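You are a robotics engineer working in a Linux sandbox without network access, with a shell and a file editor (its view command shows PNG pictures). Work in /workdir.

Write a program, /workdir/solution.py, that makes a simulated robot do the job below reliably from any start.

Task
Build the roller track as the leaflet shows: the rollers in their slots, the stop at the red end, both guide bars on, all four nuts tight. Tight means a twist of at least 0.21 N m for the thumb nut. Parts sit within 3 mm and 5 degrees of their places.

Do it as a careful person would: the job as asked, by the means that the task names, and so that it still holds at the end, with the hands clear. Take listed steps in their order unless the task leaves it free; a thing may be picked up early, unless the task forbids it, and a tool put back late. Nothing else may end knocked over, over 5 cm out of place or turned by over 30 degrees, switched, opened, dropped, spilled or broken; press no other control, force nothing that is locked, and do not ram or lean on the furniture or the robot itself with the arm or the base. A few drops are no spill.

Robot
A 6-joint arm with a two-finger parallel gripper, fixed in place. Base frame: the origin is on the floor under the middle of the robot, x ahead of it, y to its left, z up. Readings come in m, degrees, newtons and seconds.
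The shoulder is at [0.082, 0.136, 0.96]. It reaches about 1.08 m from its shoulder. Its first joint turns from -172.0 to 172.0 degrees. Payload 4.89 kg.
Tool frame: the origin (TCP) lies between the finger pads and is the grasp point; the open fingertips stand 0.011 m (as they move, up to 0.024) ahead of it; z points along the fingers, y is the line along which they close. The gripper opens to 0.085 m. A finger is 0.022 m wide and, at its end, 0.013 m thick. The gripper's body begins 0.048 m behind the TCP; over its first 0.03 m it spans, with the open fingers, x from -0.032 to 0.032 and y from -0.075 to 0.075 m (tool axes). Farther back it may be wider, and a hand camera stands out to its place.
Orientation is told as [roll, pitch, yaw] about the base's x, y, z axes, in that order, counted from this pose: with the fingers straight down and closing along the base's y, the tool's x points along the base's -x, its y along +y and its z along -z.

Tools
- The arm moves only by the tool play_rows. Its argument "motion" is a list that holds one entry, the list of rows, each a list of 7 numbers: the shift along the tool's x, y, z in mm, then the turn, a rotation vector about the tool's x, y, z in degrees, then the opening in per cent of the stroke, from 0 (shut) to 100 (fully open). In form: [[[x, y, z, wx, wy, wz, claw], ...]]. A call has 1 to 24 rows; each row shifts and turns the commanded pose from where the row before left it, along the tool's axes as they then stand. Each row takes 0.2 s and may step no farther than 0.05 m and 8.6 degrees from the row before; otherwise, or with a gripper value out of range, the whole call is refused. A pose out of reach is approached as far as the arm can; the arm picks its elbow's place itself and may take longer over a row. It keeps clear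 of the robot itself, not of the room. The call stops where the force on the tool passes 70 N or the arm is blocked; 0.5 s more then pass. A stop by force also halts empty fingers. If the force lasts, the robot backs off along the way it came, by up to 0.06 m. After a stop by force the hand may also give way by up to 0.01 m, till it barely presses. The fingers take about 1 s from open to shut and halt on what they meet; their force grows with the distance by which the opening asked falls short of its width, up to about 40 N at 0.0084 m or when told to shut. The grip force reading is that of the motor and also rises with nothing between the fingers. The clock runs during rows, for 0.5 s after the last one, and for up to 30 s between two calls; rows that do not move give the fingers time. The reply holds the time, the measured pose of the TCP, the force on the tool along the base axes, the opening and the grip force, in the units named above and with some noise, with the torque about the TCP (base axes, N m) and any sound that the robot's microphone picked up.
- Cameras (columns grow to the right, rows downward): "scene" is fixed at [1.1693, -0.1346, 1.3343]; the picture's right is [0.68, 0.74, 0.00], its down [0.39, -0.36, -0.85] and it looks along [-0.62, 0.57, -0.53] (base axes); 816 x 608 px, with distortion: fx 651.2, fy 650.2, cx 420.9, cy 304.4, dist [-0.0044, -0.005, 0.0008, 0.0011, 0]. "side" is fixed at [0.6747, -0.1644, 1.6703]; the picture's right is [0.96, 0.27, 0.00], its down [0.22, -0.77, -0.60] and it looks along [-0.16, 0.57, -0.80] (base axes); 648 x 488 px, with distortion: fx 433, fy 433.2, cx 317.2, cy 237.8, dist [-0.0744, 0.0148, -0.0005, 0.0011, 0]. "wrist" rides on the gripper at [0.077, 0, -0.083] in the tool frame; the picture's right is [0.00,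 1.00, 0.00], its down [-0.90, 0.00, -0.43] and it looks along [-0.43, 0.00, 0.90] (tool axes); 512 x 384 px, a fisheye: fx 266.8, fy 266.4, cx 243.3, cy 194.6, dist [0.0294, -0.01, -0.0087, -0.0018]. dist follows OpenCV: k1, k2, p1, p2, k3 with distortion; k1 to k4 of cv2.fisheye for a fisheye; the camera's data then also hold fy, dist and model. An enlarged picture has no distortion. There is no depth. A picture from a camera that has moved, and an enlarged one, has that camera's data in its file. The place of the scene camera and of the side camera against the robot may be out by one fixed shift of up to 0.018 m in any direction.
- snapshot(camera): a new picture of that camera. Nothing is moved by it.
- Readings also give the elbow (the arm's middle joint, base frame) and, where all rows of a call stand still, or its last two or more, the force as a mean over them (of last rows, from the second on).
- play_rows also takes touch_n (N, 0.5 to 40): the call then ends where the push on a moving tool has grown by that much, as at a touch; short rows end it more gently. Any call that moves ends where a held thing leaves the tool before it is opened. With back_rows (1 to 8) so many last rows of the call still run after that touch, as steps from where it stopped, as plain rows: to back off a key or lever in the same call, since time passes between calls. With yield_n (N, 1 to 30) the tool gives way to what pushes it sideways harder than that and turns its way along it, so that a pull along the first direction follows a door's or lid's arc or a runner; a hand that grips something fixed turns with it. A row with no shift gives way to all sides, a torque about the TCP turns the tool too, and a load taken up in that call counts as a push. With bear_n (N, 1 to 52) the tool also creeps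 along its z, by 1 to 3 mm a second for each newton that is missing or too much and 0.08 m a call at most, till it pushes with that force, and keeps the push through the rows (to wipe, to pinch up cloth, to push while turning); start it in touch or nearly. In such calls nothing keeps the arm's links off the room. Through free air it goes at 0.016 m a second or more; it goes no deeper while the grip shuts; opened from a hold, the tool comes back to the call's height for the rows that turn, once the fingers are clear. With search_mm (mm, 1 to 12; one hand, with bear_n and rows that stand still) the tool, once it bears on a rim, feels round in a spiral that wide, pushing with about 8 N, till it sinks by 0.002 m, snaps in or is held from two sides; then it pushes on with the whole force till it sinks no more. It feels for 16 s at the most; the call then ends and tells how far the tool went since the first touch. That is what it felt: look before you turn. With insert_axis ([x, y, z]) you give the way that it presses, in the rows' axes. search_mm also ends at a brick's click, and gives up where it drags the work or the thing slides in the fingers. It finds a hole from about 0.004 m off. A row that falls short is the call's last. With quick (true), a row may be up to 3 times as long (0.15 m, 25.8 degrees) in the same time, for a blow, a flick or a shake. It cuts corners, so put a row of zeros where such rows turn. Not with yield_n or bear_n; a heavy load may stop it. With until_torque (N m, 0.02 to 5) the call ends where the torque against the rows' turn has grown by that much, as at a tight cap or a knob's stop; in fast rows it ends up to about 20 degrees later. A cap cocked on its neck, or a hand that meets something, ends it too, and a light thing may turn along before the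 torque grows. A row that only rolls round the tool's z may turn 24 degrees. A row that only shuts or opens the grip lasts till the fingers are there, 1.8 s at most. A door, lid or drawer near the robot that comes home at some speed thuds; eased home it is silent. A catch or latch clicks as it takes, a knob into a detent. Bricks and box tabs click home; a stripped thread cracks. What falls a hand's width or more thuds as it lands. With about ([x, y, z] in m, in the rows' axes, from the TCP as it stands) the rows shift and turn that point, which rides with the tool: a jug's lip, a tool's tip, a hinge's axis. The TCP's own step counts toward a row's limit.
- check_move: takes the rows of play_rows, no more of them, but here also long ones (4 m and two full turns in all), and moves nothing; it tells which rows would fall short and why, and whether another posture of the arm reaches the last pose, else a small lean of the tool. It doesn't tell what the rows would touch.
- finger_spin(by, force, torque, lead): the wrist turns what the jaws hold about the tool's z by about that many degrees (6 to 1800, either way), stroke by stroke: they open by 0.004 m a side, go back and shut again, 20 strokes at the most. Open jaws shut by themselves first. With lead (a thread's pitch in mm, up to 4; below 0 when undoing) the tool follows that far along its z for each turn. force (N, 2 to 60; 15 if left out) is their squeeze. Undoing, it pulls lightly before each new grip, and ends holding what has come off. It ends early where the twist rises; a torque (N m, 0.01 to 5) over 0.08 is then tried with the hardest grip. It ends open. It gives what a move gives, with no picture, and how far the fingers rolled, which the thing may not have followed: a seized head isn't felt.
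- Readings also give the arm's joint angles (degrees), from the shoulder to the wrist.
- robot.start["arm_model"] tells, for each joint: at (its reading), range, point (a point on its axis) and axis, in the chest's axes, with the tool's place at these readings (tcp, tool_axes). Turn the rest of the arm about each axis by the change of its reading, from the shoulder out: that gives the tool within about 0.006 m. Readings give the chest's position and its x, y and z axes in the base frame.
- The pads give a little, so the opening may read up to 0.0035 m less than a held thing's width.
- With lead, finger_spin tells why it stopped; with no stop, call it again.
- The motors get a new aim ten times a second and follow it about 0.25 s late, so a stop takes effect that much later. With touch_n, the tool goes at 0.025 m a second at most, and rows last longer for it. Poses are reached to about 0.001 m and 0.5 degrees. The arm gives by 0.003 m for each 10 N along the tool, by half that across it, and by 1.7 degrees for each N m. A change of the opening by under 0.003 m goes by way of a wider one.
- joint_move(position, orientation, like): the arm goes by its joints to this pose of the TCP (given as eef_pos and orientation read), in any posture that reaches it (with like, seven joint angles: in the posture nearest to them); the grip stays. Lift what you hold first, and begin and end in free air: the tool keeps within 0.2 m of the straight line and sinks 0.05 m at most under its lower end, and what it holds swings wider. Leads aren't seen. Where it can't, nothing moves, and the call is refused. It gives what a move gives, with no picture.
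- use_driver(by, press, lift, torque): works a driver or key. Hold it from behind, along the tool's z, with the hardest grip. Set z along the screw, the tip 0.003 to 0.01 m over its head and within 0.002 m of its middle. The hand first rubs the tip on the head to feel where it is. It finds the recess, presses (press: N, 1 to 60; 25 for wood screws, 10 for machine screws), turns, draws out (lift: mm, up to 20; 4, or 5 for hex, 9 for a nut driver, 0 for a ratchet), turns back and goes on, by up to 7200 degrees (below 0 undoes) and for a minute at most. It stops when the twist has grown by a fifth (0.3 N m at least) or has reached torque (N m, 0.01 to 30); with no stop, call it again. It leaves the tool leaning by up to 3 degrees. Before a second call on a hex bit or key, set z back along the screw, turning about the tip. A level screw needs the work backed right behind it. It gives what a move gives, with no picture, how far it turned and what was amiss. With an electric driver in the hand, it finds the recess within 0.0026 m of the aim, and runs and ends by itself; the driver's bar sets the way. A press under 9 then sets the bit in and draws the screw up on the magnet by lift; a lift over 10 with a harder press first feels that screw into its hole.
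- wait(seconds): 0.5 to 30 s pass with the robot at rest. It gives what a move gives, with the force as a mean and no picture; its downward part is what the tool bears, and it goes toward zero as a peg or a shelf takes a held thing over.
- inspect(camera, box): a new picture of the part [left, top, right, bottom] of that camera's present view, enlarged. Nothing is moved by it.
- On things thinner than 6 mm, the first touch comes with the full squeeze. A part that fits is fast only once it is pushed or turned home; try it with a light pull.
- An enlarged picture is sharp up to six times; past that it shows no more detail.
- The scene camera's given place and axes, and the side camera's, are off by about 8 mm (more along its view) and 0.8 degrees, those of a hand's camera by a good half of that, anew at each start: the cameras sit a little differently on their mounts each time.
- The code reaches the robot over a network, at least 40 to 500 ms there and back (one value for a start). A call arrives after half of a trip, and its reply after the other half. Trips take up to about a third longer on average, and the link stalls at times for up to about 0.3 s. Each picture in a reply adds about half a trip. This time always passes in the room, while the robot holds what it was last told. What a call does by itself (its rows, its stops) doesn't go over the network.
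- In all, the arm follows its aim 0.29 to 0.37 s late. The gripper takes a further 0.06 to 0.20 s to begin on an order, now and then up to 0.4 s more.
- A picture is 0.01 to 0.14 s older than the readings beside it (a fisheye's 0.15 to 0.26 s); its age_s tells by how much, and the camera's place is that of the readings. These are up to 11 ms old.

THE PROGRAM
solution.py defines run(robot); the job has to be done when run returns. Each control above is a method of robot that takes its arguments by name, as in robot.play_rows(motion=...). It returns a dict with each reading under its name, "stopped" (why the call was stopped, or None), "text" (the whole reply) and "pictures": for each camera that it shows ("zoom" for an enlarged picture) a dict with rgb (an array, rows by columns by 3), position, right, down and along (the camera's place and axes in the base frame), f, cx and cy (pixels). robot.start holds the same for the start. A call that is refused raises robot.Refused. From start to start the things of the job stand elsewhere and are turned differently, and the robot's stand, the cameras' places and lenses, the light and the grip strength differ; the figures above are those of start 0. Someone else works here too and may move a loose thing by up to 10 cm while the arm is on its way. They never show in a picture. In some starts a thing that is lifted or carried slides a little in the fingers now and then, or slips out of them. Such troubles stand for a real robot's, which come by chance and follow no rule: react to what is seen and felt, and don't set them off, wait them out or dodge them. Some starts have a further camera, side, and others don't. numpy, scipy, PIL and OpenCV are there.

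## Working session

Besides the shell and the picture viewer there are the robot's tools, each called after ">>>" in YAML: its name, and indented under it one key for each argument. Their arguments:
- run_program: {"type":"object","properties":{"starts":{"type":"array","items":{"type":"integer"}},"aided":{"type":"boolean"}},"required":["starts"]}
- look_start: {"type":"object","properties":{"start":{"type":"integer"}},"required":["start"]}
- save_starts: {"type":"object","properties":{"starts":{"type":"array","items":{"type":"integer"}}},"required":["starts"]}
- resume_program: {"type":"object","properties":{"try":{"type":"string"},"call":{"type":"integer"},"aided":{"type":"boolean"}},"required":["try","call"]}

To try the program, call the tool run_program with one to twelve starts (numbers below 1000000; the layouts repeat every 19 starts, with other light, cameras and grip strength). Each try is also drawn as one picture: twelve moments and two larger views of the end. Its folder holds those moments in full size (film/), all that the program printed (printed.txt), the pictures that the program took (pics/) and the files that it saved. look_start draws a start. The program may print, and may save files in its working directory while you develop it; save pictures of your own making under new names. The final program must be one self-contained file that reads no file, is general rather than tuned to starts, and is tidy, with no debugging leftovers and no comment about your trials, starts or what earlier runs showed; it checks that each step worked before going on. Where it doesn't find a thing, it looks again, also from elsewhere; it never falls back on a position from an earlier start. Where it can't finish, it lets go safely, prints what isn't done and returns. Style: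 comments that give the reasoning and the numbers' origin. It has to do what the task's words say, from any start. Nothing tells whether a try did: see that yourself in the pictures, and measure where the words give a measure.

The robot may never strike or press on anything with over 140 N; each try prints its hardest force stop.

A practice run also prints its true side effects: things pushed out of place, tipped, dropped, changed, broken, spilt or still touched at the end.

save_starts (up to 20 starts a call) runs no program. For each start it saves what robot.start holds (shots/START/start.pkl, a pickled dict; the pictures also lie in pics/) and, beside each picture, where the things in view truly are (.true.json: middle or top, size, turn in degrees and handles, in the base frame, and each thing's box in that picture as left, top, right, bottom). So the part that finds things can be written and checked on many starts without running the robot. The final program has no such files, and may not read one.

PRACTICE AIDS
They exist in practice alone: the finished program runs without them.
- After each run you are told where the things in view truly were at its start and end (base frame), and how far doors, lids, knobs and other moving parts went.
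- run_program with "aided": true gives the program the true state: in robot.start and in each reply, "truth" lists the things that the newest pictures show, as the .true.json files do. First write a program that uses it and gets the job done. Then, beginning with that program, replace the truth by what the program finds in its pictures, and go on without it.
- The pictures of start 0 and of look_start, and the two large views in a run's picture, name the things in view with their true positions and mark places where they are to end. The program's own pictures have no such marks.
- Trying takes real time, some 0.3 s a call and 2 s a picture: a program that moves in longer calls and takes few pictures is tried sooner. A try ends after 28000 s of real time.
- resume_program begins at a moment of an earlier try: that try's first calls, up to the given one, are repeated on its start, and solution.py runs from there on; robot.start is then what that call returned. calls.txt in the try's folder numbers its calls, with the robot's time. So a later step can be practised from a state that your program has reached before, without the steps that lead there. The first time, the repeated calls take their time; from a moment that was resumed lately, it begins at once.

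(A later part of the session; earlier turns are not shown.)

>>> run_program:
  starts: [310,311,312,313,314,315]
  aided: true

```text
start 310: the program ran to its end; ended at 2574 s after 1328 calls; force stops 0; side effects: none; picture: runs/064_start310/film.png
truly, at the start (base frame, m): track roller middle [0.059, 0.68, 0.766], turned -33.0 degrees; track roller middle [0.106, 0.649, 0.766], turned -33.0 degrees; track roller middle [0.153, 0.618, 0.766], turned -33.0 degrees; track roller middle [0.258, 0.552, 0.752], turned -47.0 degrees; track roller middle [0.547, 0.191, 0.766], turned -41.0 degrees; track roller middle [0.589, 0.154, 0.766], turned -41.0 degrees; track roller middle [0.631, 0.117, 0.766], turned -41.0 degrees; track roller middle [0.759, 0.063, 0.752], turned 125.0 degrees; end stop middle [0.291, 0.75, 0.761], turned 36.0 degrees; guide bar middle [0.567, 0.492, 0.748], turned -42.0 degrees; guide bar middle [0.498, 0.455, 0.748], turned -48.0 degrees; thumb nut middle [0.664, 0.274, 0.749], turned -139.0 degrees; thumb nut middle [0.75, 0.229, 0.749], turned -130.0 degrees; thumb nut middle [0.795, 0.278, 0.749], turned -94.0 degrees; thumb nut middle [0.744, 0.326, 0.749], turned -151.0 degrees; roller holder middle [0.61, 0.135, 0.755], turned -41.0 degrees
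truly, at the end (base frame, m): track roller middle [0.257, 0.498, 0.776], turned -45.0 degrees; track roller middle [0.289, 0.466, 0.776], turned -45.0 degrees; track roller middle [0.321, 0.434, 0.776], turned -45.0 degrees; track roller middle [0.353, 0.402, 0.776], turned -45.0 degrees; track roller middle [0.385, 0.371, 0.776], turned -45.0 degrees; track roller middle [0.416, 0.339, 0.776], turned -45.0 degrees; track roller middle [0.448, 0.306, 0.776], turned -45.0 degrees; track roller middle [0.48, 0.275, 0.776], turned 135.0 degrees; end stop middle [0.512, 0.244, 0.793], turned 135.0 degrees; guide bar middle [0.32, 0.307, 0.793], turned -45.0 degrees; guide bar middle [0.448, 0.436, 0.793], turned -45.0 degrees; thumb nut middle [0.433, 0.196, 0.816], turned -75.0 degrees; thumb nut middle [0.139, 0.168, 0.06], turned 38.0 degrees; thumb nut middle [0.49, 0.166, 0.754], turned 83.0 degrees; thumb nut middle [0.561, 0.324, 0.816], turned -75.0 degrees; roller holder middle [0.61, 0.135, 0.755], turned -41.0 degrees
solution.py:1520: UserWarning: Gimbal lock detected. Setting third angle to zero since it is not possible to uniquely determine all angles.
  located = self.locate(kind, rough)
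solution.py:1528: UserWarning: Gimbal lock detected. Setting third angle to zero since it is not possible to uniquely determine all angles.
  if grasp is None or not self.pick(lying, rough, view, grasp, wood):

start 311: the program ran to its end; ended at 2872 s after 1404 calls; force stops 0; side effects: none; picture: runs/064_start311/film.png
truly, at the start (base frame, m): track roller middle [0.081, 0.815, 0.766], turned -45.0 degrees; track roller middle [0.121, 0.776, 0.766], turned -45.0 degrees; track roller middle [0.16, 0.736, 0.766], turned -45.0 degrees; track roller middle [0.2, 0.697, 0.766], turned -45.0 degrees; track roller middle [0.54, 0.286, 0.766], turned -43.0 degrees; track roller middle [0.581, 0.247, 0.766], turned -43.0 degrees; track roller middle [0.622, 0.209, 0.766], turned -43.0 degrees; track roller middle [0.663, 0.171, 0.766], turned -43.0 degrees; end stop middle [0.291, 0.943, 0.761], turned -59.0 degrees; guide bar middle [0.538, 0.574, 0.748], turned -44.0 degrees; guide bar middle [0.442, 0.566, 0.748], turned -49.0 degrees; thumb nut middle [0.614, 0.405, 0.749], turned -136.0 degrees; thumb nut middle [0.727, 0.365, 0.749], turned 14.0 degrees; thumb nut middle [0.758, 0.556, 0.749], turned -149.0 degrees; thumb nut middle [0.797, 0.304, 0.749], turned -1.0 degrees; roller holder middle [0.602, 0.228, 0.755], turned -43.0 degrees
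truly, at the end (base frame, m): track roller middle [0.222, 0.604, 0.776], turned -45.0 degrees; track roller middle [0.254, 0.573, 0.776], turned -45.0 degrees; track roller middle [0.286, 0.541, 0.776], turned -45.0 degrees; track roller middle [0.318, 0.51, 0.776], turned -45.0 degrees; track roller middle [0.35, 0.477, 0.776], turned -45.0 degrees; track roller middle [0.381, 0.445, 0.776], turned -45.0 degrees; track roller middle [0.413, 0.414, 0.776], turned -45.0 degrees; track roller middle [0.446, 0.382, 0.776], turned -45.0 degrees; end stop middle [0.477, 0.351, 0.793], turned -45.0 degrees; guide bar middle [0.285, 0.414, 0.793], turned -45.0 degrees; guide bar middle [0.414, 0.543, 0.793], turned -45.0 degrees; thumb nut middle [0.174, 0.524, 0.816], turned 90.0 degrees; thumb nut middle [0.526, 0.43, 0.816], turned 89.0 degrees; thumb nut middle [0.303, 0.653, 0.816], turned -147.0 degrees; thumb nut middle [0.397, 0.302, 0.816], turned -2.0 degrees
solution.py:1520: UserWarning: Gimbal lock detected. Setting third angle to zero since it is not possible to uniquely determine all angles.
  located = self.locate(kind, rough)
solution.py:1528: UserWarning: Gimbal lock detected. Setting third angle to zero since it is not possible to uniquely determine all angles.
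  if grasp is None or not self.pick(lying, rough, view, grasp, wood):

start 312: the program ran to its end; ended at 2326 s after 1131 calls; force stops 0; side effects: none; picture: runs/064_start312/film.png
truly, at the start (base frame, m): track roller middle [0.088, 0.68, 0.766], turned -48.0 degrees; track roller middle [0.126, 0.638, 0.766], turned -48.0 degrees; track roller middle [0.163, 0.597, 0.766], turned -48.0 degrees; track roller middle [0.301, 0.484, 0.757], turned 5.0 degrees; track roller middle [0.538, 0.183, 0.766], turned -46.0 degrees; track roller middle [0.577, 0.143, 0.766], turned -46.0 degrees; track roller middle [0.616, 0.103, 0.766], turned -46.0 degrees; track roller middle [0.713, 0.055, 0.752], turned -57.0 degrees; end stop middle [0.393, 0.775, 0.761], turned -47.0 degrees; guide bar middle [0.521, 0.552, 0.748], turned -50.0 degrees; guide bar middle [0.461, 0.517, 0.748], turned -47.0 degrees; thumb nut middle [0.698, 0.26, 0.749], turned 135.0 degrees; thumb nut middle [0.759, 0.358, 0.749], turned 126.0 degrees; thumb nut middle [0.651, 0.335, 0.749], turned -112.0 degrees; thumb nut middle [0.84, 0.236, 0.749], turned 42.0 degrees; roller holder middle [0.597, 0.123, 0.755], turned -46.0 degrees
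truly, at the end (base frame, m): track roller middle [0.257, 0.498, 0.776], turned -45.0 degrees; track roller middle [0.289, 0.466, 0.776], turned -45.0 degrees; track roller middle [0.321, 0.434, 0.776], turned -45.0 degrees; track roller middle [0.353, 0.402, 0.776], turned -45.0 degrees; track roller middle [0.384, 0.371, 0.776], turned -45.0 degrees; track roller middle [0.416, 0.339, 0.776], turned -45.0 degrees; track roller middle [0.449, 0.307, 0.776], turned -45.0 degrees; track roller middle [0.48, 0.275, 0.776], turned -45.0 degrees; end stop middle [0.513, 0.244, 0.793], turned -45.0 degrees; guide bar middle [0.322, 0.308, 0.793], turned -45.0 degrees; guide bar middle [0.449, 0.435, 0.793], turned -45.0 degrees; thumb nut middle [0.561, 0.324, 0.816], turned -150.0 degrees; thumb nut middle [0.476, 0.14, 0.76], turned 136.0 degrees; thumb nut middle [0.486, 0.436, 0.749], turned -68.0 degrees; thumb nut middle [0.432, 0.196, 0.816], turned 30.0 degrees; roller holder middle [0.596, 0.122, 0.755], turned -46.0 degrees
solution.py:1520: UserWarning: Gimbal lock detected. Setting third angle to zero since it is not possible to uniquely determine all angles.
  located = self.locate(kind, rough)
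solution.py:1528: UserWarning: Gimbal lock detected. Setting third angle to zero since it is not possible to uniquely determine all angles.
  if grasp is None or not self.pick(lying, rough, view, grasp, wood):

start 313: the program ran to its end; ended at 5425 s after 2645 calls; force stops 0; side effects: track nut0 on the floor; track nut3 on the floor; picture: runs/064_start313/film.png
truly, at the start (base frame, m): track roller middle [0.219, 0.758, 0.766], turned -40.0 degrees; track roller middle [0.262, 0.722, 0.766], turned -40.0 degrees; track roller middle [0.305, 0.686, 0.766], turned -40.0 degrees; track roller middle [0.348, 0.65, 0.766], turned -40.0 degrees; track roller middle [0.702, 0.274, 0.766], turned -52.0 degrees; track roller middle [0.736, 0.229, 0.766], turned -52.0 degrees; track roller middle [0.77, 0.185, 0.766], turned -52.0 degrees; track roller middle [0.805, 0.141, 0.766], turned -52.0 degrees; end stop middle [0.446, 0.87, 0.761], turned 16.0 degrees; guide bar middle [0.651, 0.644, 0.748], turned -50.0 degrees; guide bar middle [0.629, 0.566, 0.748], turned -47.0 degrees; thumb nut middle [0.842, 0.425, 0.749], turned -112.0 degrees; thumb nut middle [0.897, 0.267, 0.749], turned -56.0 degrees; thumb nut middle [0.791, 0.397, 0.749], turned -42.0 degrees; thumb nut middle [0.931, 0.447, 0.749], turned -36.0 degrees; roller holder middle [0.283, 0.704, 0.755], turned -40.0 degrees
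truly, at the end (base frame, m): track roller middle [0.4, 0.569, 0.776], turned -45.0 degrees; track roller middle [0.43, 0.537, 0.776], turned -45.0 degrees; track roller middle [0.462, 0.506, 0.776], turned -45.0 degrees; track roller middle [0.495, 0.474, 0.776], turned -45.0 degrees; track roller middle [0.526, 0.442, 0.776], turned -45.0 degrees; track roller middle [0.558, 0.41, 0.776], turned -45.0 degrees; track roller middle [0.59, 0.377, 0.776], turned -45.0 degrees; track roller middle [0.622, 0.346, 0.776], turned -45.0 degrees; end stop middle [0.574, 0.397, 0.776], turned 135.0 degrees; guide bar middle [0.719, 0.614, 0.748], turned -45.0 degrees; guide bar middle [0.635, 0.577, 0.748], turned -49.0 degrees; thumb nut middle [-0.091, 0.471, 0.009], turned 161.0 degrees; thumb nut middle [0.703, 0.395, 0.816], turned -56.0 degrees; thumb nut middle [0.574, 0.266, 0.816], turned 90.0 degrees; thumb nut middle [-0.037, -0.091, 0.014], turned 24.0 degrees; roller holder middle [0.751, 0.204, 0.755], turned -51.0 degrees
solution.py:1520: UserWarning: Gimbal lock detected. Setting third angle to zero since it is not possible to uniquely determine all angles.
  located = self.locate(kind, rough)
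solution.py:1528: UserWarning: Gimbal lock detected. Setting third angle to zero since it is not possible to uniquely determine all angles.
  if grasp is None or not self.pick(lying, rough, view, grasp, wood):

start 314: the program ran to its end; ended at 3465 s after 1582 calls; force stops 0; side effects: none; picture: runs/064_start314/film.png
truly, at the start (base frame, m): track roller middle [0.115, 0.644, 0.766], turned -50.0 degrees; track roller middle [0.151, 0.601, 0.766], turned -50.0 degrees; track roller middle [0.187, 0.557, 0.766], turned -50.0 degrees; track roller middle [0.222, 0.514, 0.766], turned -50.0 degrees; track roller middle [0.604, 0.123, 0.766], turned -40.0 degrees; track roller middle [0.647, 0.086, 0.766], turned -40.0 degrees; track roller middle [0.69, 0.05, 0.766], turned -40.0 degrees; track roller middle [0.734, -0.049, 0.752], turned -31.0 degrees; end stop middle [0.275, 0.785, 0.761], turned 131.0 degrees; guide bar middle [0.61, 0.444, 0.748], turned -42.0 degrees; guide bar middle [0.487, 0.471, 0.748], turned -47.0 degrees; thumb nut middle [0.711, 0.249, 0.749], turned -108.0 degrees; thumb nut middle [0.788, 0.181, 0.749], turned 109.0 degrees; thumb nut middle [0.786, 0.401, 0.749], turned 9.0 degrees; thumb nut middle [0.857, 0.137, 0.749], turned 176.0 degrees; roller holder middle [0.668, 0.068, 0.755], turned -40.0 degrees
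truly, at the end (base frame, m): track roller middle [0.293, 0.463, 0.776], turned -45.0 degrees; track roller middle [0.324, 0.431, 0.776], turned -45.0 degrees; track roller middle [0.356, 0.4, 0.776], turned -45.0 degrees; track roller middle [0.388, 0.367, 0.776], turned -45.0 degrees; track roller middle [0.42, 0.335, 0.776], turned -45.0 degrees; track roller middle [0.452, 0.303, 0.776], turned -45.0 degrees; track roller middle [0.484, 0.272, 0.776], turned -45.0 degrees; track roller middle [0.515, 0.24, 0.776], turned -45.0 degrees; end stop middle [0.548, 0.208, 0.793], turned -45.0 degrees; guide bar middle [0.357, 0.272, 0.793], turned -45.0 degrees; guide bar middle [0.486, 0.4, 0.793], turned -45.0 degrees; thumb nut middle [0.374, 0.512, 0.816], turned 120.0 degrees; thumb nut middle [0.245, 0.383, 0.816], turned -89.0 degrees; thumb nut middle [0.596, 0.289, 0.816], turned 83.0 degrees; thumb nut middle [0.468, 0.16, 0.816], turned 102.0 degrees; roller holder middle [0.169, 0.579, 0.755], turned -50.0 degrees
solution.py:1520: UserWarning: Gimbal lock detected. Setting third angle to zero since it is not possible to uniquely determine all angles.
  located = self.locate(kind, rough)
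solution.py:1528: UserWarning: Gimbal lock detected. Setting third angle to zero since it is not possible to uniquely determine all angles.
  if grasp is None or not self.pick(lying, rough, view, grasp, wood):

start 315: the program ran to its end; ended at 3247 s after 1712 calls; force stops 0; side effects: none; picture: runs/064_start315/film.png
truly, at the start (base frame, m): track roller middle [0.031, 0.817, 0.752], turned -68.0 degrees; track roller middle [0.028, 0.661, 0.766], turned -48.0 degrees; track roller middle [0.066, 0.62, 0.766], turned -48.0 degrees; track roller middle [0.104, 0.579, 0.766], turned -48.0 degrees; track roller middle [0.457, 0.183, 0.766], turned -44.0 degrees; track roller middle [0.498, 0.144, 0.766], turned -44.0 degrees; track roller middle [0.538, 0.105, 0.766], turned -44.0 degrees; track roller middle [0.675, 0.132, 0.752], turned 161.0 degrees; end stop middle [0.258, 0.832, 0.761], turned -80.0 degrees; guide bar middle [0.416, 0.586, 0.748], turned -45.0 degrees; guide bar middle [0.35, 0.576, 0.748], turned -46.0 degrees; thumb nut middle [0.551, 0.334, 0.749], turned -152.0 degrees; thumb nut middle [0.509, 0.31, 0.749], turned -44.0 degrees; thumb nut middle [0.65, 0.26, 0.749], turned 85.0 degrees; thumb nut middle [0.736, 0.313, 0.749], turned 140.0 degrees; roller holder middle [0.047, 0.641, 0.755], turned -48.0 degrees
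truly, at the end (base frame, m): track roller middle [0.153, 0.535, 0.776], turned 135.0 degrees; track roller middle [0.184, 0.502, 0.776], turned -45.0 degrees; track roller middle [0.215, 0.469, 0.776], turned -45.0 degrees; track roller middle [0.247, 0.438, 0.776], turned -45.0 degrees; track roller middle [0.278, 0.406, 0.776], turned 135.0 degrees; track roller middle [0.31, 0.374, 0.776], turned -45.0 degrees; track roller middle [0.342, 0.343, 0.776], turned -45.0 degrees; track roller middle [0.374, 0.311, 0.776], turned 135.0 degrees; end stop middle [0.407, 0.279, 0.793], turned -45.0 degrees; guide bar middle [0.215, 0.342, 0.793], turned -45.0 degrees; guide bar middle [0.343, 0.472, 0.793], turned -45.0 degrees; thumb nut middle [0.455, 0.36, 0.816], turned -106.0 degrees; thumb nut middle [0.42, 0.436, 0.754], turned 45.0 degrees; thumb nut middle [0.232, 0.582, 0.816], turned 150.0 degrees; thumb nut middle [0.326, 0.231, 0.816], turned 120.0 degrees; roller holder middle [0.047, 0.64, 0.755], turned -48.0 degrees
solution.py:1520: UserWarning: Gimbal lock detected. Setting third angle to zero since it is not possible to uniquely determine all angles.
  located = self.locate(kind, rough)
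solution.py:1528: UserWarning: Gimbal lock detected. Setting third angle to zero since it is not possible to uniquely determine all angles.
  if grasp is None or not self.pick(lying, rough, view, grasp, wood):
```

```bash
cd /workdir; for d in runs/064_*; do echo "$d: $(grep -E '^FALL' $d/log.txt | awk '{print $2}' | sort | uniq -c | tr '\n' ' ') built $(grep -c ^BUILT $d/log.txt) bump $(grep -c ^BUMP $d/log.txt) noway $(grep -c ^NOWAY $d/log.txt) drag $(grep -c ^drag $d/log.txt)"; grep -E "^FAILED|^FORCE|^STUCK|^MISHAP" $d/log.txt | grep -v "let fall" | cut -c1-140; done
```

```text
runs/064_start310:       2 end       4 guide       4 thumb  built 13 bump 1 noway 0 drag 1
MISHAP stopped in row 6: the held thing left the tool; th [-217.7 38.5 84.0] [179.8 -0.2 -91.4] 0.0 118.7
MISHAP stopped in row 8: the held thing left the tool; th [-270.1 0.5 151.5] [179.5 -0.1 -80.4] 0.0 282.2
MISHAP stopped in row 3: the held thing left the tool; th [45.4 -1.0 83.5] [179.8 -0.2 -90.0] 0.2 506.1
MISHAP it has slid, and its ring does not tell which way [156.0 -91.6 126.3] [-179.8 0.3 -0.0] 26.8 2057.6
MISHAP a move fell short [129.0 -96.7 149.6] [173.5 -36.4 102.0] 60.1 2195.7
FAILED no loose thumb nut was found that could be picked up
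runs/064_start311:       2 end       4 guide       8 thumb  built 15 bump 0 noway 0 drag 4
runs/064_start312:       2 end       4 guide       4 thumb  built 13 bump 1 noway 0 drag 2
FAILED no loose thumb nut was found that could be picked up
runs/064_start313:       2 end       4 guide       4 thumb  built 10 bump 2 noway 5 drag 1
FAILED no loose end stop was found that could be picked up
MISHAP it does not go into its place [67.2 -93.2 117.8] [180.0 3.6 -0.1] 20.0 1446.9
MISHAP it does not go into its place [64.6 -93.4 115.8] [-179.9 -3.7 -0.1] 20.2 1690.7
MISHAP it does not go into its place [-66.1 -92.5 132.8] [-179.9 -6.3 -180.0] 20.1 1930.0
MISHAP it does not go into its place [-64.6 -91.8 108.6] [-180.0 -10.1 -180.0] 20.2 2167.3
MISHAP it does not go into its place [66.1 -92.5 116.2] [179.9 0.0 0.0] 20.0 2407.9
MISHAP it does not go into its place [66.1 -93.4 120.5] [-179.9 0.5 0.0] 19.9 2654.5
FAILED the guide bar could not be built in
MISHAP it does not go into its place [63.2 89.9 115.9] [179.9 -6.7 0.2] 20.0 3190.2
MISHAP it does not go into its place [66.2 88.1 116.3] [179.9 -0.2 -0.2] 20.0 3446.5
MISHAP it does not go into its place [-66.7 88.6 114.0] [-179.9 -5.4 -179.8] 20.4 3690.7
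MISHAP it does not go into its place [68.1 88.9 118.6] [179.9 6.2 -0.1] 20.2 3927.3
MISHAP it does not go into its place [-63.3 89.0 109.0] [179.8 -10.7 -179.9] 20.1 4173.8
MISHAP it does not go into its place [67.5 87.9 117.1] [-179.9 1.8 -0.1] 19.9 4420.6
FAILED the guide bar could not be built in
FAILED no loose thumb nut was found that could be picked up
runs/064_start314:       2 end       4 guide       8 thumb  built 15 bump 0 noway 0 drag 1
runs/064_start315:       2 end       4 guide       8 thumb  built 14 bump 0 noway 0 drag 0
MISHAP stopped in row 8: the held thing left the tool; th [-298.1 88.3 148.4] [-179.7 4.8 66.5] 0.3 305.8
MISHAP it has slid, and its ring does not tell which way [-159.2 89.4 126.5] [179.9 0.2 180.0] 26.6 2440.9
FAILED no loose thumb nut was found that could be picked up
```

```bash
cd /workdir && ls runs | tail -10 && wc -l src/*.py
```

```text
060_start3
061_start17
062_start17
063_start17
064_start310
064_start311
064_start312
064_start313
064_start314
064_start315
   167 src/00_head.py
   128 src/10_camera.py
   177 src/20_arm.py
   363 src/25_parts.py
   163 src/30_frame.py
   152 src/40_room.py
   260 src/50_bench.py
   345 src/55_pick.py
   226 src/60_job.py
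  1981 total
```

```bash
cd /workdir && cat src/00_head.py src/10_camera.py src/20_arm.py
```

```text
"""Builds the roller track: eight rollers, the end stop, two guide bars, four thumb nuts.

The wrist camera is first calibrated on the track's frame, which also gives the frame's place.
Each part is then found, looked at again just before the grasp, measured once more in the
hand, set in by touch, and checked in a picture. A part that slips is sought anew, and stood
upright if it has fallen over. The nuts are spun down and then turned slowly against the twist.

Lengths are in m and angles in degrees. The sizes of the frame and the parts are measured in
close pictures; those of the hand and the arm's limits are from the robot's description.
"""
import itertools
from contextlib import suppress
from dataclasses import dataclass
from functools import cached_property

import cv2
import numpy as np
from scipy import ndimage
from scipy.optimize import least_squares
from scipy.spatial.transform import Rotation

MM = 0.001
UP = np.array([0.0, 0.0, 1.0])
BENCH_HEIGHT = 0.74  # a standard bench; only the first guess of the calibration

# The frame's axes: origin on the bench under its middle, x toward the red end, z up.
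SLOT_X = np.arange(-4, 5) * 45 * MM  # eight roller slots, then the stop's
SLOT_FLOOR = 32 * MM
RAIL_Y, RAIL_HALF_WIDTH, RAIL_HALF_LENGTH, RAIL_TOP = 91 * MM, 11 * MM, 200 * MM, 45 * MM
RAIL_INNER = RAIL_Y - RAIL_HALF_WIDTH
STUD_X, STUD_TOP = 157.5 * MM, 74 * MM
AXLE, ROLLER_TOP, STOP_TOP, BAR_TOP = 36 * MM, 48.5 * MM, 74 * MM, 61 * MM  # heights when built in
THREAD_START = 67 * MM  # a nut's foot drops this low on its stud before the thread takes it
CROSS_PIECES = [(-170 * MM, 15 * MM, 5.5 * MM), (0.0, 15 * MM, 5.5 * MM),  # x, half width, top
                (180 * MM, 12 * MM, SLOT_FLOOR)]  # the last is the red one


class Failure(Exception):
    """The job cannot be finished."""


class Mishap(Exception):
    """A step went wrong, and may be begun again."""


# ---------------------------------------------------------------------------- geometry

def unit(vector):
    return vector / np.maximum(np.linalg.norm(vector, axis=-1, keepdims=True), 1e-12)


def wrap(angle):
    return (angle + 180.0) % 360.0 - 180.0


def turn(axis, angle):
    return Rotation.from_rotvec(np.asarray(axis, float) * angle, degrees=True).as_matrix()


def heading(vector):
    return np.degrees(np.arctan2(vector[1], vector[0]))


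def level(angle):
    """The level unit vector with this heading."""
    return turn(UP, angle)[:, 0]


def swing(start, end):
    """The rotation vector of the shortest turn from one direction to another."""
    axis = np.cross(start, end)
    return unit(axis) * np.degrees(np.arctan2(np.linalg.norm(axis), np.dot(start, end)))


def soften(misses, scale):
    """Misses whose squares grow only slowly beyond scale, so that stray points count little."""
    return np.sign(misses) * scale * np.sqrt(np.log1p((misses / scale) ** 2))


class Pose:
    """A place p and axes R (as columns); it maps its own coordinates to the outer ones."""

    def __init__(self, p, R):
        self.p, self.R = np.array(p, float), np.array(R, float)

    def __call__(self, points):
        return np.asarray(points, float) @ self.R.T + self.p

    def __matmul__(self, other):
        return Pose(self(other.p), self.R @ other.R)

    def inverse(self):
        return Pose(-self.R.T @ self.p, self.R.T)

    def local(self, points):
        return (np.asarray(points, float) - self.p) @ self.R

    def shifted(self, shift):
        return Pose(self.p + shift, self.R)

    def raised(self, height):
        return self.shifted(height * UP)

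    def backed(self, distance):
        """Drawn back along its own z: for the tool, against the way the fingers point."""
        return self.shifted(-distance * self.R[:, 2])

    def turn_to(self, other):
        """How far (radians) the other pose is turned against this one."""
        return Rotation.from_matrix(self.R.T @ other.R).magnitude()

    def nudged(self, step):
        """Shifted (mm) and turned (degrees) along its own axes."""
        return self @ Pose(np.asarray(step[:3]) * MM, turn(step[3:], 1.0))


ORIGIN = Pose([0, 0, 0], np.eye(3))
NOWHERE = np.zeros((0, 3))
FINGERS_DOWN = np.diag([-1.0, 1.0, -1.0])


def tool_axes(yaw, lean=(0.0, 0.0, 0.0)):
    """Fingers down and the camera looking toward yaw, then leaned by a rotation vector."""
    return turn(lean, 1.0) @ turn(UP, yaw) @ FINGERS_DOWN


def lean_toward(direction, angle):
    """The lean that swings the fingertips toward this heading."""
    return np.cross(-UP, level(direction)) * angle


def box(xs, ys, zs):
    return np.array(list(itertools.product(xs, ys, zs)), float)


def rounded_box(half, radius):
    corner = np.asarray(half) - radius + radius * unit(box((0, 1), (0, 1), (0, 1))[1:])
    return np.vstack([signs * corner for signs in box((-1, 1), (-1, 1), (-1, 1))])


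def cylinder(radius, half_length, axis):
    """Two rings of points; the axis is x (0) or z (2)."""
    rings = [[radius * np.cos(a), radius * np.sin(a), z] for z in (-half_length, half_length)
             for a in np.arange(32) * np.pi / 16]
    return np.roll(rings, 1 if axis == 0 else 0, axis=1)


# ---------------------------------------------------------------------------- the hand

FULL_OPENING = 85.6 * MM  # what 100 % of the stroke stands for
FINGER_HALF_WIDTH, FINGER_THICKNESS = 11 * MM, 13 * MM


def tip_reach(opening):
    """How far the fingertips, which swing on links, stand ahead of the TCP; gauged on the bench."""
    return np.interp(opening / MM, [0, 15, 30, 43, 60, 85], [23.9, 24.2, 23.6, 22.1, 18.8, 10.8]) * MM


def hand_outline(opening):
    """Convex bodies, traced round the hand as the wrist camera shows it, in the tool's axes."""
    inner, tip = opening / 2 / MM, tip_reach(opening) / MM
    finger = box((-11.5, 11.5), (inner - 0.3, inner + 15), (tip - 38, tip + 1))
    knuckle = box((-19, 19), (inner + 4, inner + 34), (tip - 50, tip - 32))
    links = np.vstack([box((-19, 19), (inner + 3, inner + 45), (tip - 45,)),
                       box((-19, 19), (8, 78), (-60,))])
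    palm = box((-32, 15), (0, 40), (-60, -50))
    return [body * [1, side, 1] * MM for body in (finger, knuckle, links, palm) for side in (-1, 1)]
# ---------------------------------------------------------------------------- pictures

LENS_RIM = 1.3  # radians; the fisheye's model holds up to here, which is beyond its picture


class View:
    """A picture with its camera; the camera's axes are right, down and along."""

    def __init__(self, picture, tint=(1.0, 1.0, 1.0)):
        self.tint = np.asarray(tint, np.float32)  # the bench's colour, which counts as grey
        self.tool, self.opening = None, 0.0  # the hand, in a picture of the wrist camera
        self.rgb = np.ascontiguousarray(picture["rgb"])
        axes = np.array([picture["right"], picture["down"], picture["along"]], float).T
        self.stated = Pose(picture["position"], Rotation.from_matrix(axes).as_matrix())
        self.camera = self.stated
        self.focal = np.array([picture["f"], picture.get("fy", picture["f"])])
        self.centre = np.array([picture["cx"], picture["cy"]])
        # The fixed cameras only give a first hint, so their slight distortion is ignored.
        self.fisheye = np.array(picture["dist"]) if picture.get("model") == "fisheye" else None
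        self.size = np.array(self.rgb.shape[1::-1])

    def _bend(self, angle):
        return angle * (1 + np.polyval([*self.fisheye[::-1], 0.0], angle ** 2))

    def project(self, points, camera=None):
        seen = (camera or self.camera).local(points)
        flat, depth = seen[..., :2], seen[..., 2:]
        if self.fisheye is None:
            return flat / np.maximum(depth, MM) * self.focal + self.centre
        angle = np.arctan2(np.linalg.norm(flat, axis=-1, keepdims=True), depth)
        return unit(flat) * self._bend(np.minimum(angle, LENS_RIM)) * self.focal + self.centre

    def flatten(self, pixels):
        """Where the pixels' rays meet the plane one unit ahead of the camera."""
        flat = (np.asarray(pixels, float) - self.centre) / self.focal
        if self.fisheye is None:
            return flat
        radius = np.linalg.norm(flat, axis=-1, keepdims=True)
        angle = radius
        for _ in range(6):  # the bend is slight, so this undoes it quickly
            angle = angle + radius - self._bend(angle)
        return unit(flat) * np.tan(np.minimum(angle, LENS_RIM))

    def rays(self, pixels):
        flat = self.flatten(pixels)
        return unit(np.concatenate([flat, np.ones_like(flat[..., :1])], axis=-1)) @ self.camera.R.T

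    def at_height(self, pixels, height):
        """Where the pixels' rays meet a level plane."""
        rays = self.rays(pixels)
        drop = np.minimum(rays[..., 2:], -0.05)  # rays to the horizon end far away
        return self.camera.p + rays * (height - self.camera.p[2]) / drop

    def inside(self, pixels, margin=2):
        return np.all((pixels >= margin) & (pixels <= self.size - 1 - margin), axis=-1)

    def sees(self, points, margin=2):
        pixels = self.project(points)
        column, row = np.moveaxis(np.clip(np.round(pixels), 0, self.size - 1).astype(int), -1, 0)
        return self.inside(pixels, margin) & ~self.hidden[row, column]

    @cached_property
    def balanced(self):
        """The picture without its grain and its colour cast."""
        return cv2.GaussianBlur(self.rgb.astype(np.float32), (0, 0), 0.7) / self.tint

    @cached_property
    def hidden(self):
        """Where the hand or the lens's rim covers the picture."""
        mask = np.zeros(self.size[::-1], np.uint8)
        if self.fisheye is not None:
            rows, columns = np.indices(mask.shape)
            mask[np.hypot(columns - self.centre[0], rows - self.centre[1]) > self.focal[0]] = 1
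        if self.tool is not None:
            for corners in hand_outline(self.opening):
                self.paint(mask, self.tool(corners))
        return mask > 0

    @cached_property
    def colours(self):
        """Masks by the ratios of red and blue to green, which shade and brightness don't alter.

        Each limit lies about midway between a material's colour and the next one on the bench.
        """
        red, green, blue = np.moveaxis(np.log(self.balanced + 6), 2, 0)  # 6 calms dark pixels
        warm, cool = red - green, blue - green
        light, grey = self.balanced.mean(axis=2), np.hypot(warm, cool) < 0.2
        bench = np.percentile(light[grey & ~self.hidden], 60) if np.any(grey & ~self.hidden) else 0.0
        masks = {"blue": cool - warm > 0.42,
                 "red": warm + 0.6 * cool > 0.45,
                 "yellow": (cool < -0.4) & (warm < -0.29 * cool),
                 "brass": (warm - cool > 0.2) & (cool < -0.12),
                 "paper": (warm > 0.035) & (np.abs(cool) < 0.12),
                 "grey": grey, "bare": grey & (light > 0.65 * bench),
                 "black": (np.hypot(warm, cool) < 0.35) & (light < 0.58 * bench)}
        masks["black"] &= ~masks["brass"]
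        masks["wood"] = ndimage.binary_opening(masks["brass"] & ~masks["yellow"], iterations=2)
        return {name: mask & ~self.hidden for name, mask in masks.items()}

    def paint(self, mask, corners, value=1):
        """Fills the picture of the convex body with these corners."""
        pixels = np.clip(self.project(corners), -4000, 4000)
        if self.fisheye is not None:  # straight edges bend, so follow them in steps
            ring = corners[cv2.convexHull(pixels.astype(np.float32), returnPoints=False)[:, 0]]
            pixels = self.project(np.linspace(ring, np.roll(ring, -1, axis=0), 9, axis=1))
            cv2.fillPoly(mask, [np.round(pixels.reshape(-1, 2)).astype(np.int32)], value)
        else:
            cv2.fillConvexPoly(mask, cv2.convexHull(np.round(pixels).astype(np.int32)), value)
        return mask

    def cover(self, corners):
        return self.paint(np.zeros(self.size[::-1], np.uint8), corners) > 0


def sample(image, pixels):
    """The image's values at a 2-D array of pixels, interpolated; 0 outside."""
    pixels = np.clip(pixels, -9, 9999).astype(np.float32)
    return cv2.remap(image, pixels[..., 0], pixels[..., 1], cv2.INTER_LINEAR)


def shown_as(colour, points, views):
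    """For each point, whether any of the views shows this colour there."""
    return np.any([sample(view.colours[colour] * 1.0, view.project(points)[None])[0] > 0.9
                   for view in views], axis=0)


def widened(mask, pixels):
    return cv2.dilate(mask.astype(np.uint8), np.ones((2 * pixels + 1,) * 2, np.uint8)) > 0
# ---------------------------------------------------------------------------- the arm

STILL = np.zeros(6)  # a step that only gives the arm or the fingers time
SLOW_TURN = np.array([0, 0, 0, 0, 0, 2])  # a step of a clockwise turn at 10 degrees a second
STROKE = 72  # of a quick turn: three rows that roll as far as a row may


def split(R):
    """The yaw and the lean of these tool axes; the inverse of tool_axes."""
    lean = swing(-UP, R[:, 2])
    return heading((turn(lean, -1.0) @ R @ FINGERS_DOWN)[:, 0]), lean


class Arm:
    """Straight moves of the tool, the grip, and pictures of the wrist camera."""

    def __init__(self, robot):
        self.robot, self.claw = robot, 100.0
        self._note(robot.start)
        self.rim = View(robot.start["pictures"]["wrist"])  # the lens, for aiming enlargements
        self.lens = self.pose.inverse() @ self.rim.stated
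        self.mount = ORIGIN  # the camera's true pose within its stated one, once calibrated
        self.tint = np.ones(3)
        # The links' lengths, from the joints' axes in the robot's own model.
        model = robot.start["arm_model"]
        points, axes = np.array(model["point"]), np.array(model["axis"])
        self.shoulder = points[0] + robot.start["chest position"]
        self.sideways = (model["tcp"] - points[0]) @ axes[1]
        in_plane = points - np.outer(points @ axes[1], axes[1])
        self.span = sum(np.linalg.norm(in_plane[i] - in_plane[j]) for i, j in ((1, 3), (3, 4)))
        self.wrist_link = np.linalg.norm(np.cross(points[6] - points[5], axes[6]))
        self.hand_length = (model["tcp"] - points[5]) @ axes[6]

    def _note(self, reply):
        self.reply, self.width = reply, reply["grip_width"]
        if "passed its limit" in (reply.get("stopped") or ""):  # DEV
            import traceback  # DEV
            log("FORCE", [f.name for f in traceback.extract_stack()[-6:]], reply["time_s"])  # DEV
        self.force = np.array(reply.get("mean force", reply["contact_force"]), float)
        turned = Rotation.from_euler("xyz", reply["orientation"], degrees=True).as_matrix()
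        self.pose = Pose(reply["eef_pos"], turned @ FINGERS_DOWN)
        return reply

    def forearm(self, pose):
        """The forearm's end from the shoulder at this pose, the first joint's angle, the wrist's link."""
        wrist = pose([0, 0, -self.hand_length]) - self.shoulder
        radius = max(np.hypot(*wrist[:2]), 1.1 * self.sideways)
        first = heading(wrist) - np.degrees(np.arcsin(self.sideways / radius))
        link = unit(np.cross(pose.R[:, 2], level(first + 90)))
        return wrist - self.sideways * level(first + 90) - self.wrist_link * link, first, link

    def posture(self, pose):
        """The first and the last joint's angle at this pose, and the reach left to spare."""
        end, first, link = self.forearm(pose)
        return first, -heading(pose.R.T @ -link), self.span - np.linalg.norm(end)

    def wrist_clears(self, pose, points):
        """A leaned hand brings the wrist's housings low; they reach 60 mm from their axis."""
        end, first, _ = self.forearm(pose)
        points, axis = points - self.shoulder - end, level(first + 90)
        nearest = np.outer(np.clip(points @ axis, 0, self.sideways), axis)
        return np.linalg.norm(points - nearest, axis=1).min() > 70 * MM

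    def reaches(self, pose):
        """A nearly straight arm moves poorly, so 8 mm of the reach stay unused."""
        _, last, spare = self.posture(pose)
        return spare > 8 * MM and abs(last) < 168  # the last joint stops at 175

    def within_reach(self, pose):
        """The pose, drawn toward the shoulder as far as the arm needs it."""
        inward = -level(heading(pose.p - self.shoulder))
        for _ in range(3):
            pose = pose.shifted(inward * max(0.0, 10 * MM - self.posture(pose)[2]))
        return pose

    def play(self, steps, **options):
        """Plays steps (mm, degrees) with the present grip; gives why it stopped, or None."""
        rows = [[*map(float, step), float(self.claw)] for step in steps]
        for start in range(0, len(rows), 24):
            if self._note(self.robot.play_rows(motion=[rows[start:start + 24]], **options))["stopped"]:
                break
        return self.reply["stopped"]

    def steps(self, targets, stride):
        """Steps through the targets, turning the way that keeps the last joint in its range.

        A row may shift by 50 mm and turn by 8.6 degrees, and the steps stay under that.
        """
        steps, start = [], self.pose
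        for target in targets:
            (yaw, lean), (end_yaw, end_lean) = split(start.R), split(target.R)
            (first, last, _), (end_first, end_last, _) = self.posture(start), self.posture(target)
            by_joints = (end_first - first) - (end_last - last)
            spin = by_joints + wrap(end_yaw - yaw - by_joints)
            angle = np.hypot(spin, np.linalg.norm(end_lean - lean))
            count = int(np.ceil(max(np.linalg.norm(target.p - start.p) / stride, angle / 8, 1e-9)))
            here = start
            for share in np.arange(1, count + 1) / count:
                there = Pose(start.p + share * (target.p - start.p),
                             tool_axes(yaw + share * spin, lean + share * (end_lean - lean)))
                step = here.inverse() @ there
                steps.append([*step.p / MM, *Rotation.from_matrix(step.R).as_rotvec(degrees=True)])
                here = there
            start = target
        return steps

    def move(self, *targets, stride=45 * MM):
        """Moves through free air, and comes to rest."""
        stopped = self.play(self.steps(targets, stride) + [STILL] * 2)
        if stopped or np.linalg.norm(self.pose.p - targets[-1].p) > 15 * MM:  # far more than it lags
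            raise Mishap(stopped or "a move fell short")

    def settle(self, target, tolerance=0.3 * MM):
        """The joints stick by about a millimetre, but the readings are true: correct by them."""
        for _ in range(5):
            x, y, z = target.local(self.pose.p)
            at_end = 0.1 * target.turn_to(self.pose)  # a held part's end is about 0.1 m out
            if max(np.hypot(x, y), abs(z) / 2, at_end) < tolerance:
                break
            self.move(target, stride=10 * MM)

    def back_off(self, distance):
        self.move(self.within_reach(self.pose.backed(distance)), stride=15 * MM)

    def feel(self, target, force, stride=3 * MM):
        """Moves slowly toward the target until the push grows by force; says if it did."""
        return bool(self.play(self.steps([target], stride), touch_n=force))

    def probe(self, target):
        """Feels with the shut fingertips. No pad cushions that touch, so it goes half as fast."""
        return self.feel(target, 3, 1.5 * MM)

    def grip(self, opening):
        self.claw = float(np.clip(100 * opening / FULL_OPENING, 0, 100))
        return self.play([STILL] * 3)

    def search(self, radius):
        """Bears down lightly on the rim of a hole, and feels round for the hole."""
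        down = (-UP @ self.pose.R).tolist()
        self.play([STILL] * 3, bear_n=6, search_mm=radius / MM, insert_axis=down)

    def spin(self, opening, torque):
        """One quick clockwise stroke: shuts, turns, opens, turns back. Says if the twist stopped it."""
        rest, ahead = [STILL] * 2, [np.array([0, 0, 0, 0, 0, STROKE / 3])] * 3
        self.claw = 0.0
        stopped = self.play(rest + ahead + rest, until_torque=torque)
        log("  stroke", stopped and stopped[:60], self.force, self.reply["ft_torque"], self.width / MM, self.reply["time_s"])  # DEV
        self.claw = 100 * opening / FULL_OPENING
        return self.play(rest + [-step for step in ahead if not stopped]) or stopped

    def turn_until(self, angle, torque):
        """Turns slowly clockwise; says if the twist, with what is there already, reached this torque."""
        twist = np.mean([self.robot.wait(seconds=0.5)["ft_torque"][2] for _ in range(4)])  # it is noisy
        stopped = self.play([SLOW_TURN] * (angle // 2), until_torque=max(0.1, float(torque - twist)))
        return "torque" in (stopped or "")

    def _view(self, picture):
        view = View(picture, self.tint)
        view.camera = view.stated @ self.mount
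        view.tool, view.opening = view.stated @ self.lens.inverse(), self.width
        return view

    def picture(self):
        return self._view(self.robot.snapshot(camera="wrist")["pictures"]["wrist"])

    def close_up(self, point, half):
        """An enlarged picture round this point, half so many pixels to each side."""
        pixel = self.rim.project(np.asarray(point), self.pose @ self.lens @ self.mount)
        pixel = np.clip(pixel, half, self.rim.size - half).astype(int)
        area = [int(edge) for edge in (*(pixel - half), *(pixel + half))]
        return self._view(self.robot.inspect(camera="wrist", box=area)["pictures"]["zoom"])

    def vantage(self, point, height, yaw, slant=10.0, lean=0.0):
        """The tool pose whose camera sees the point from this height, slant degrees ahead."""
        R = tool_axes(yaw, lean_toward(yaw, lean))
        camera = point + height * (UP - np.tan(np.radians(slant)) * level(yaw))
        return Pose(camera - R @ self.lens.p, R)
```

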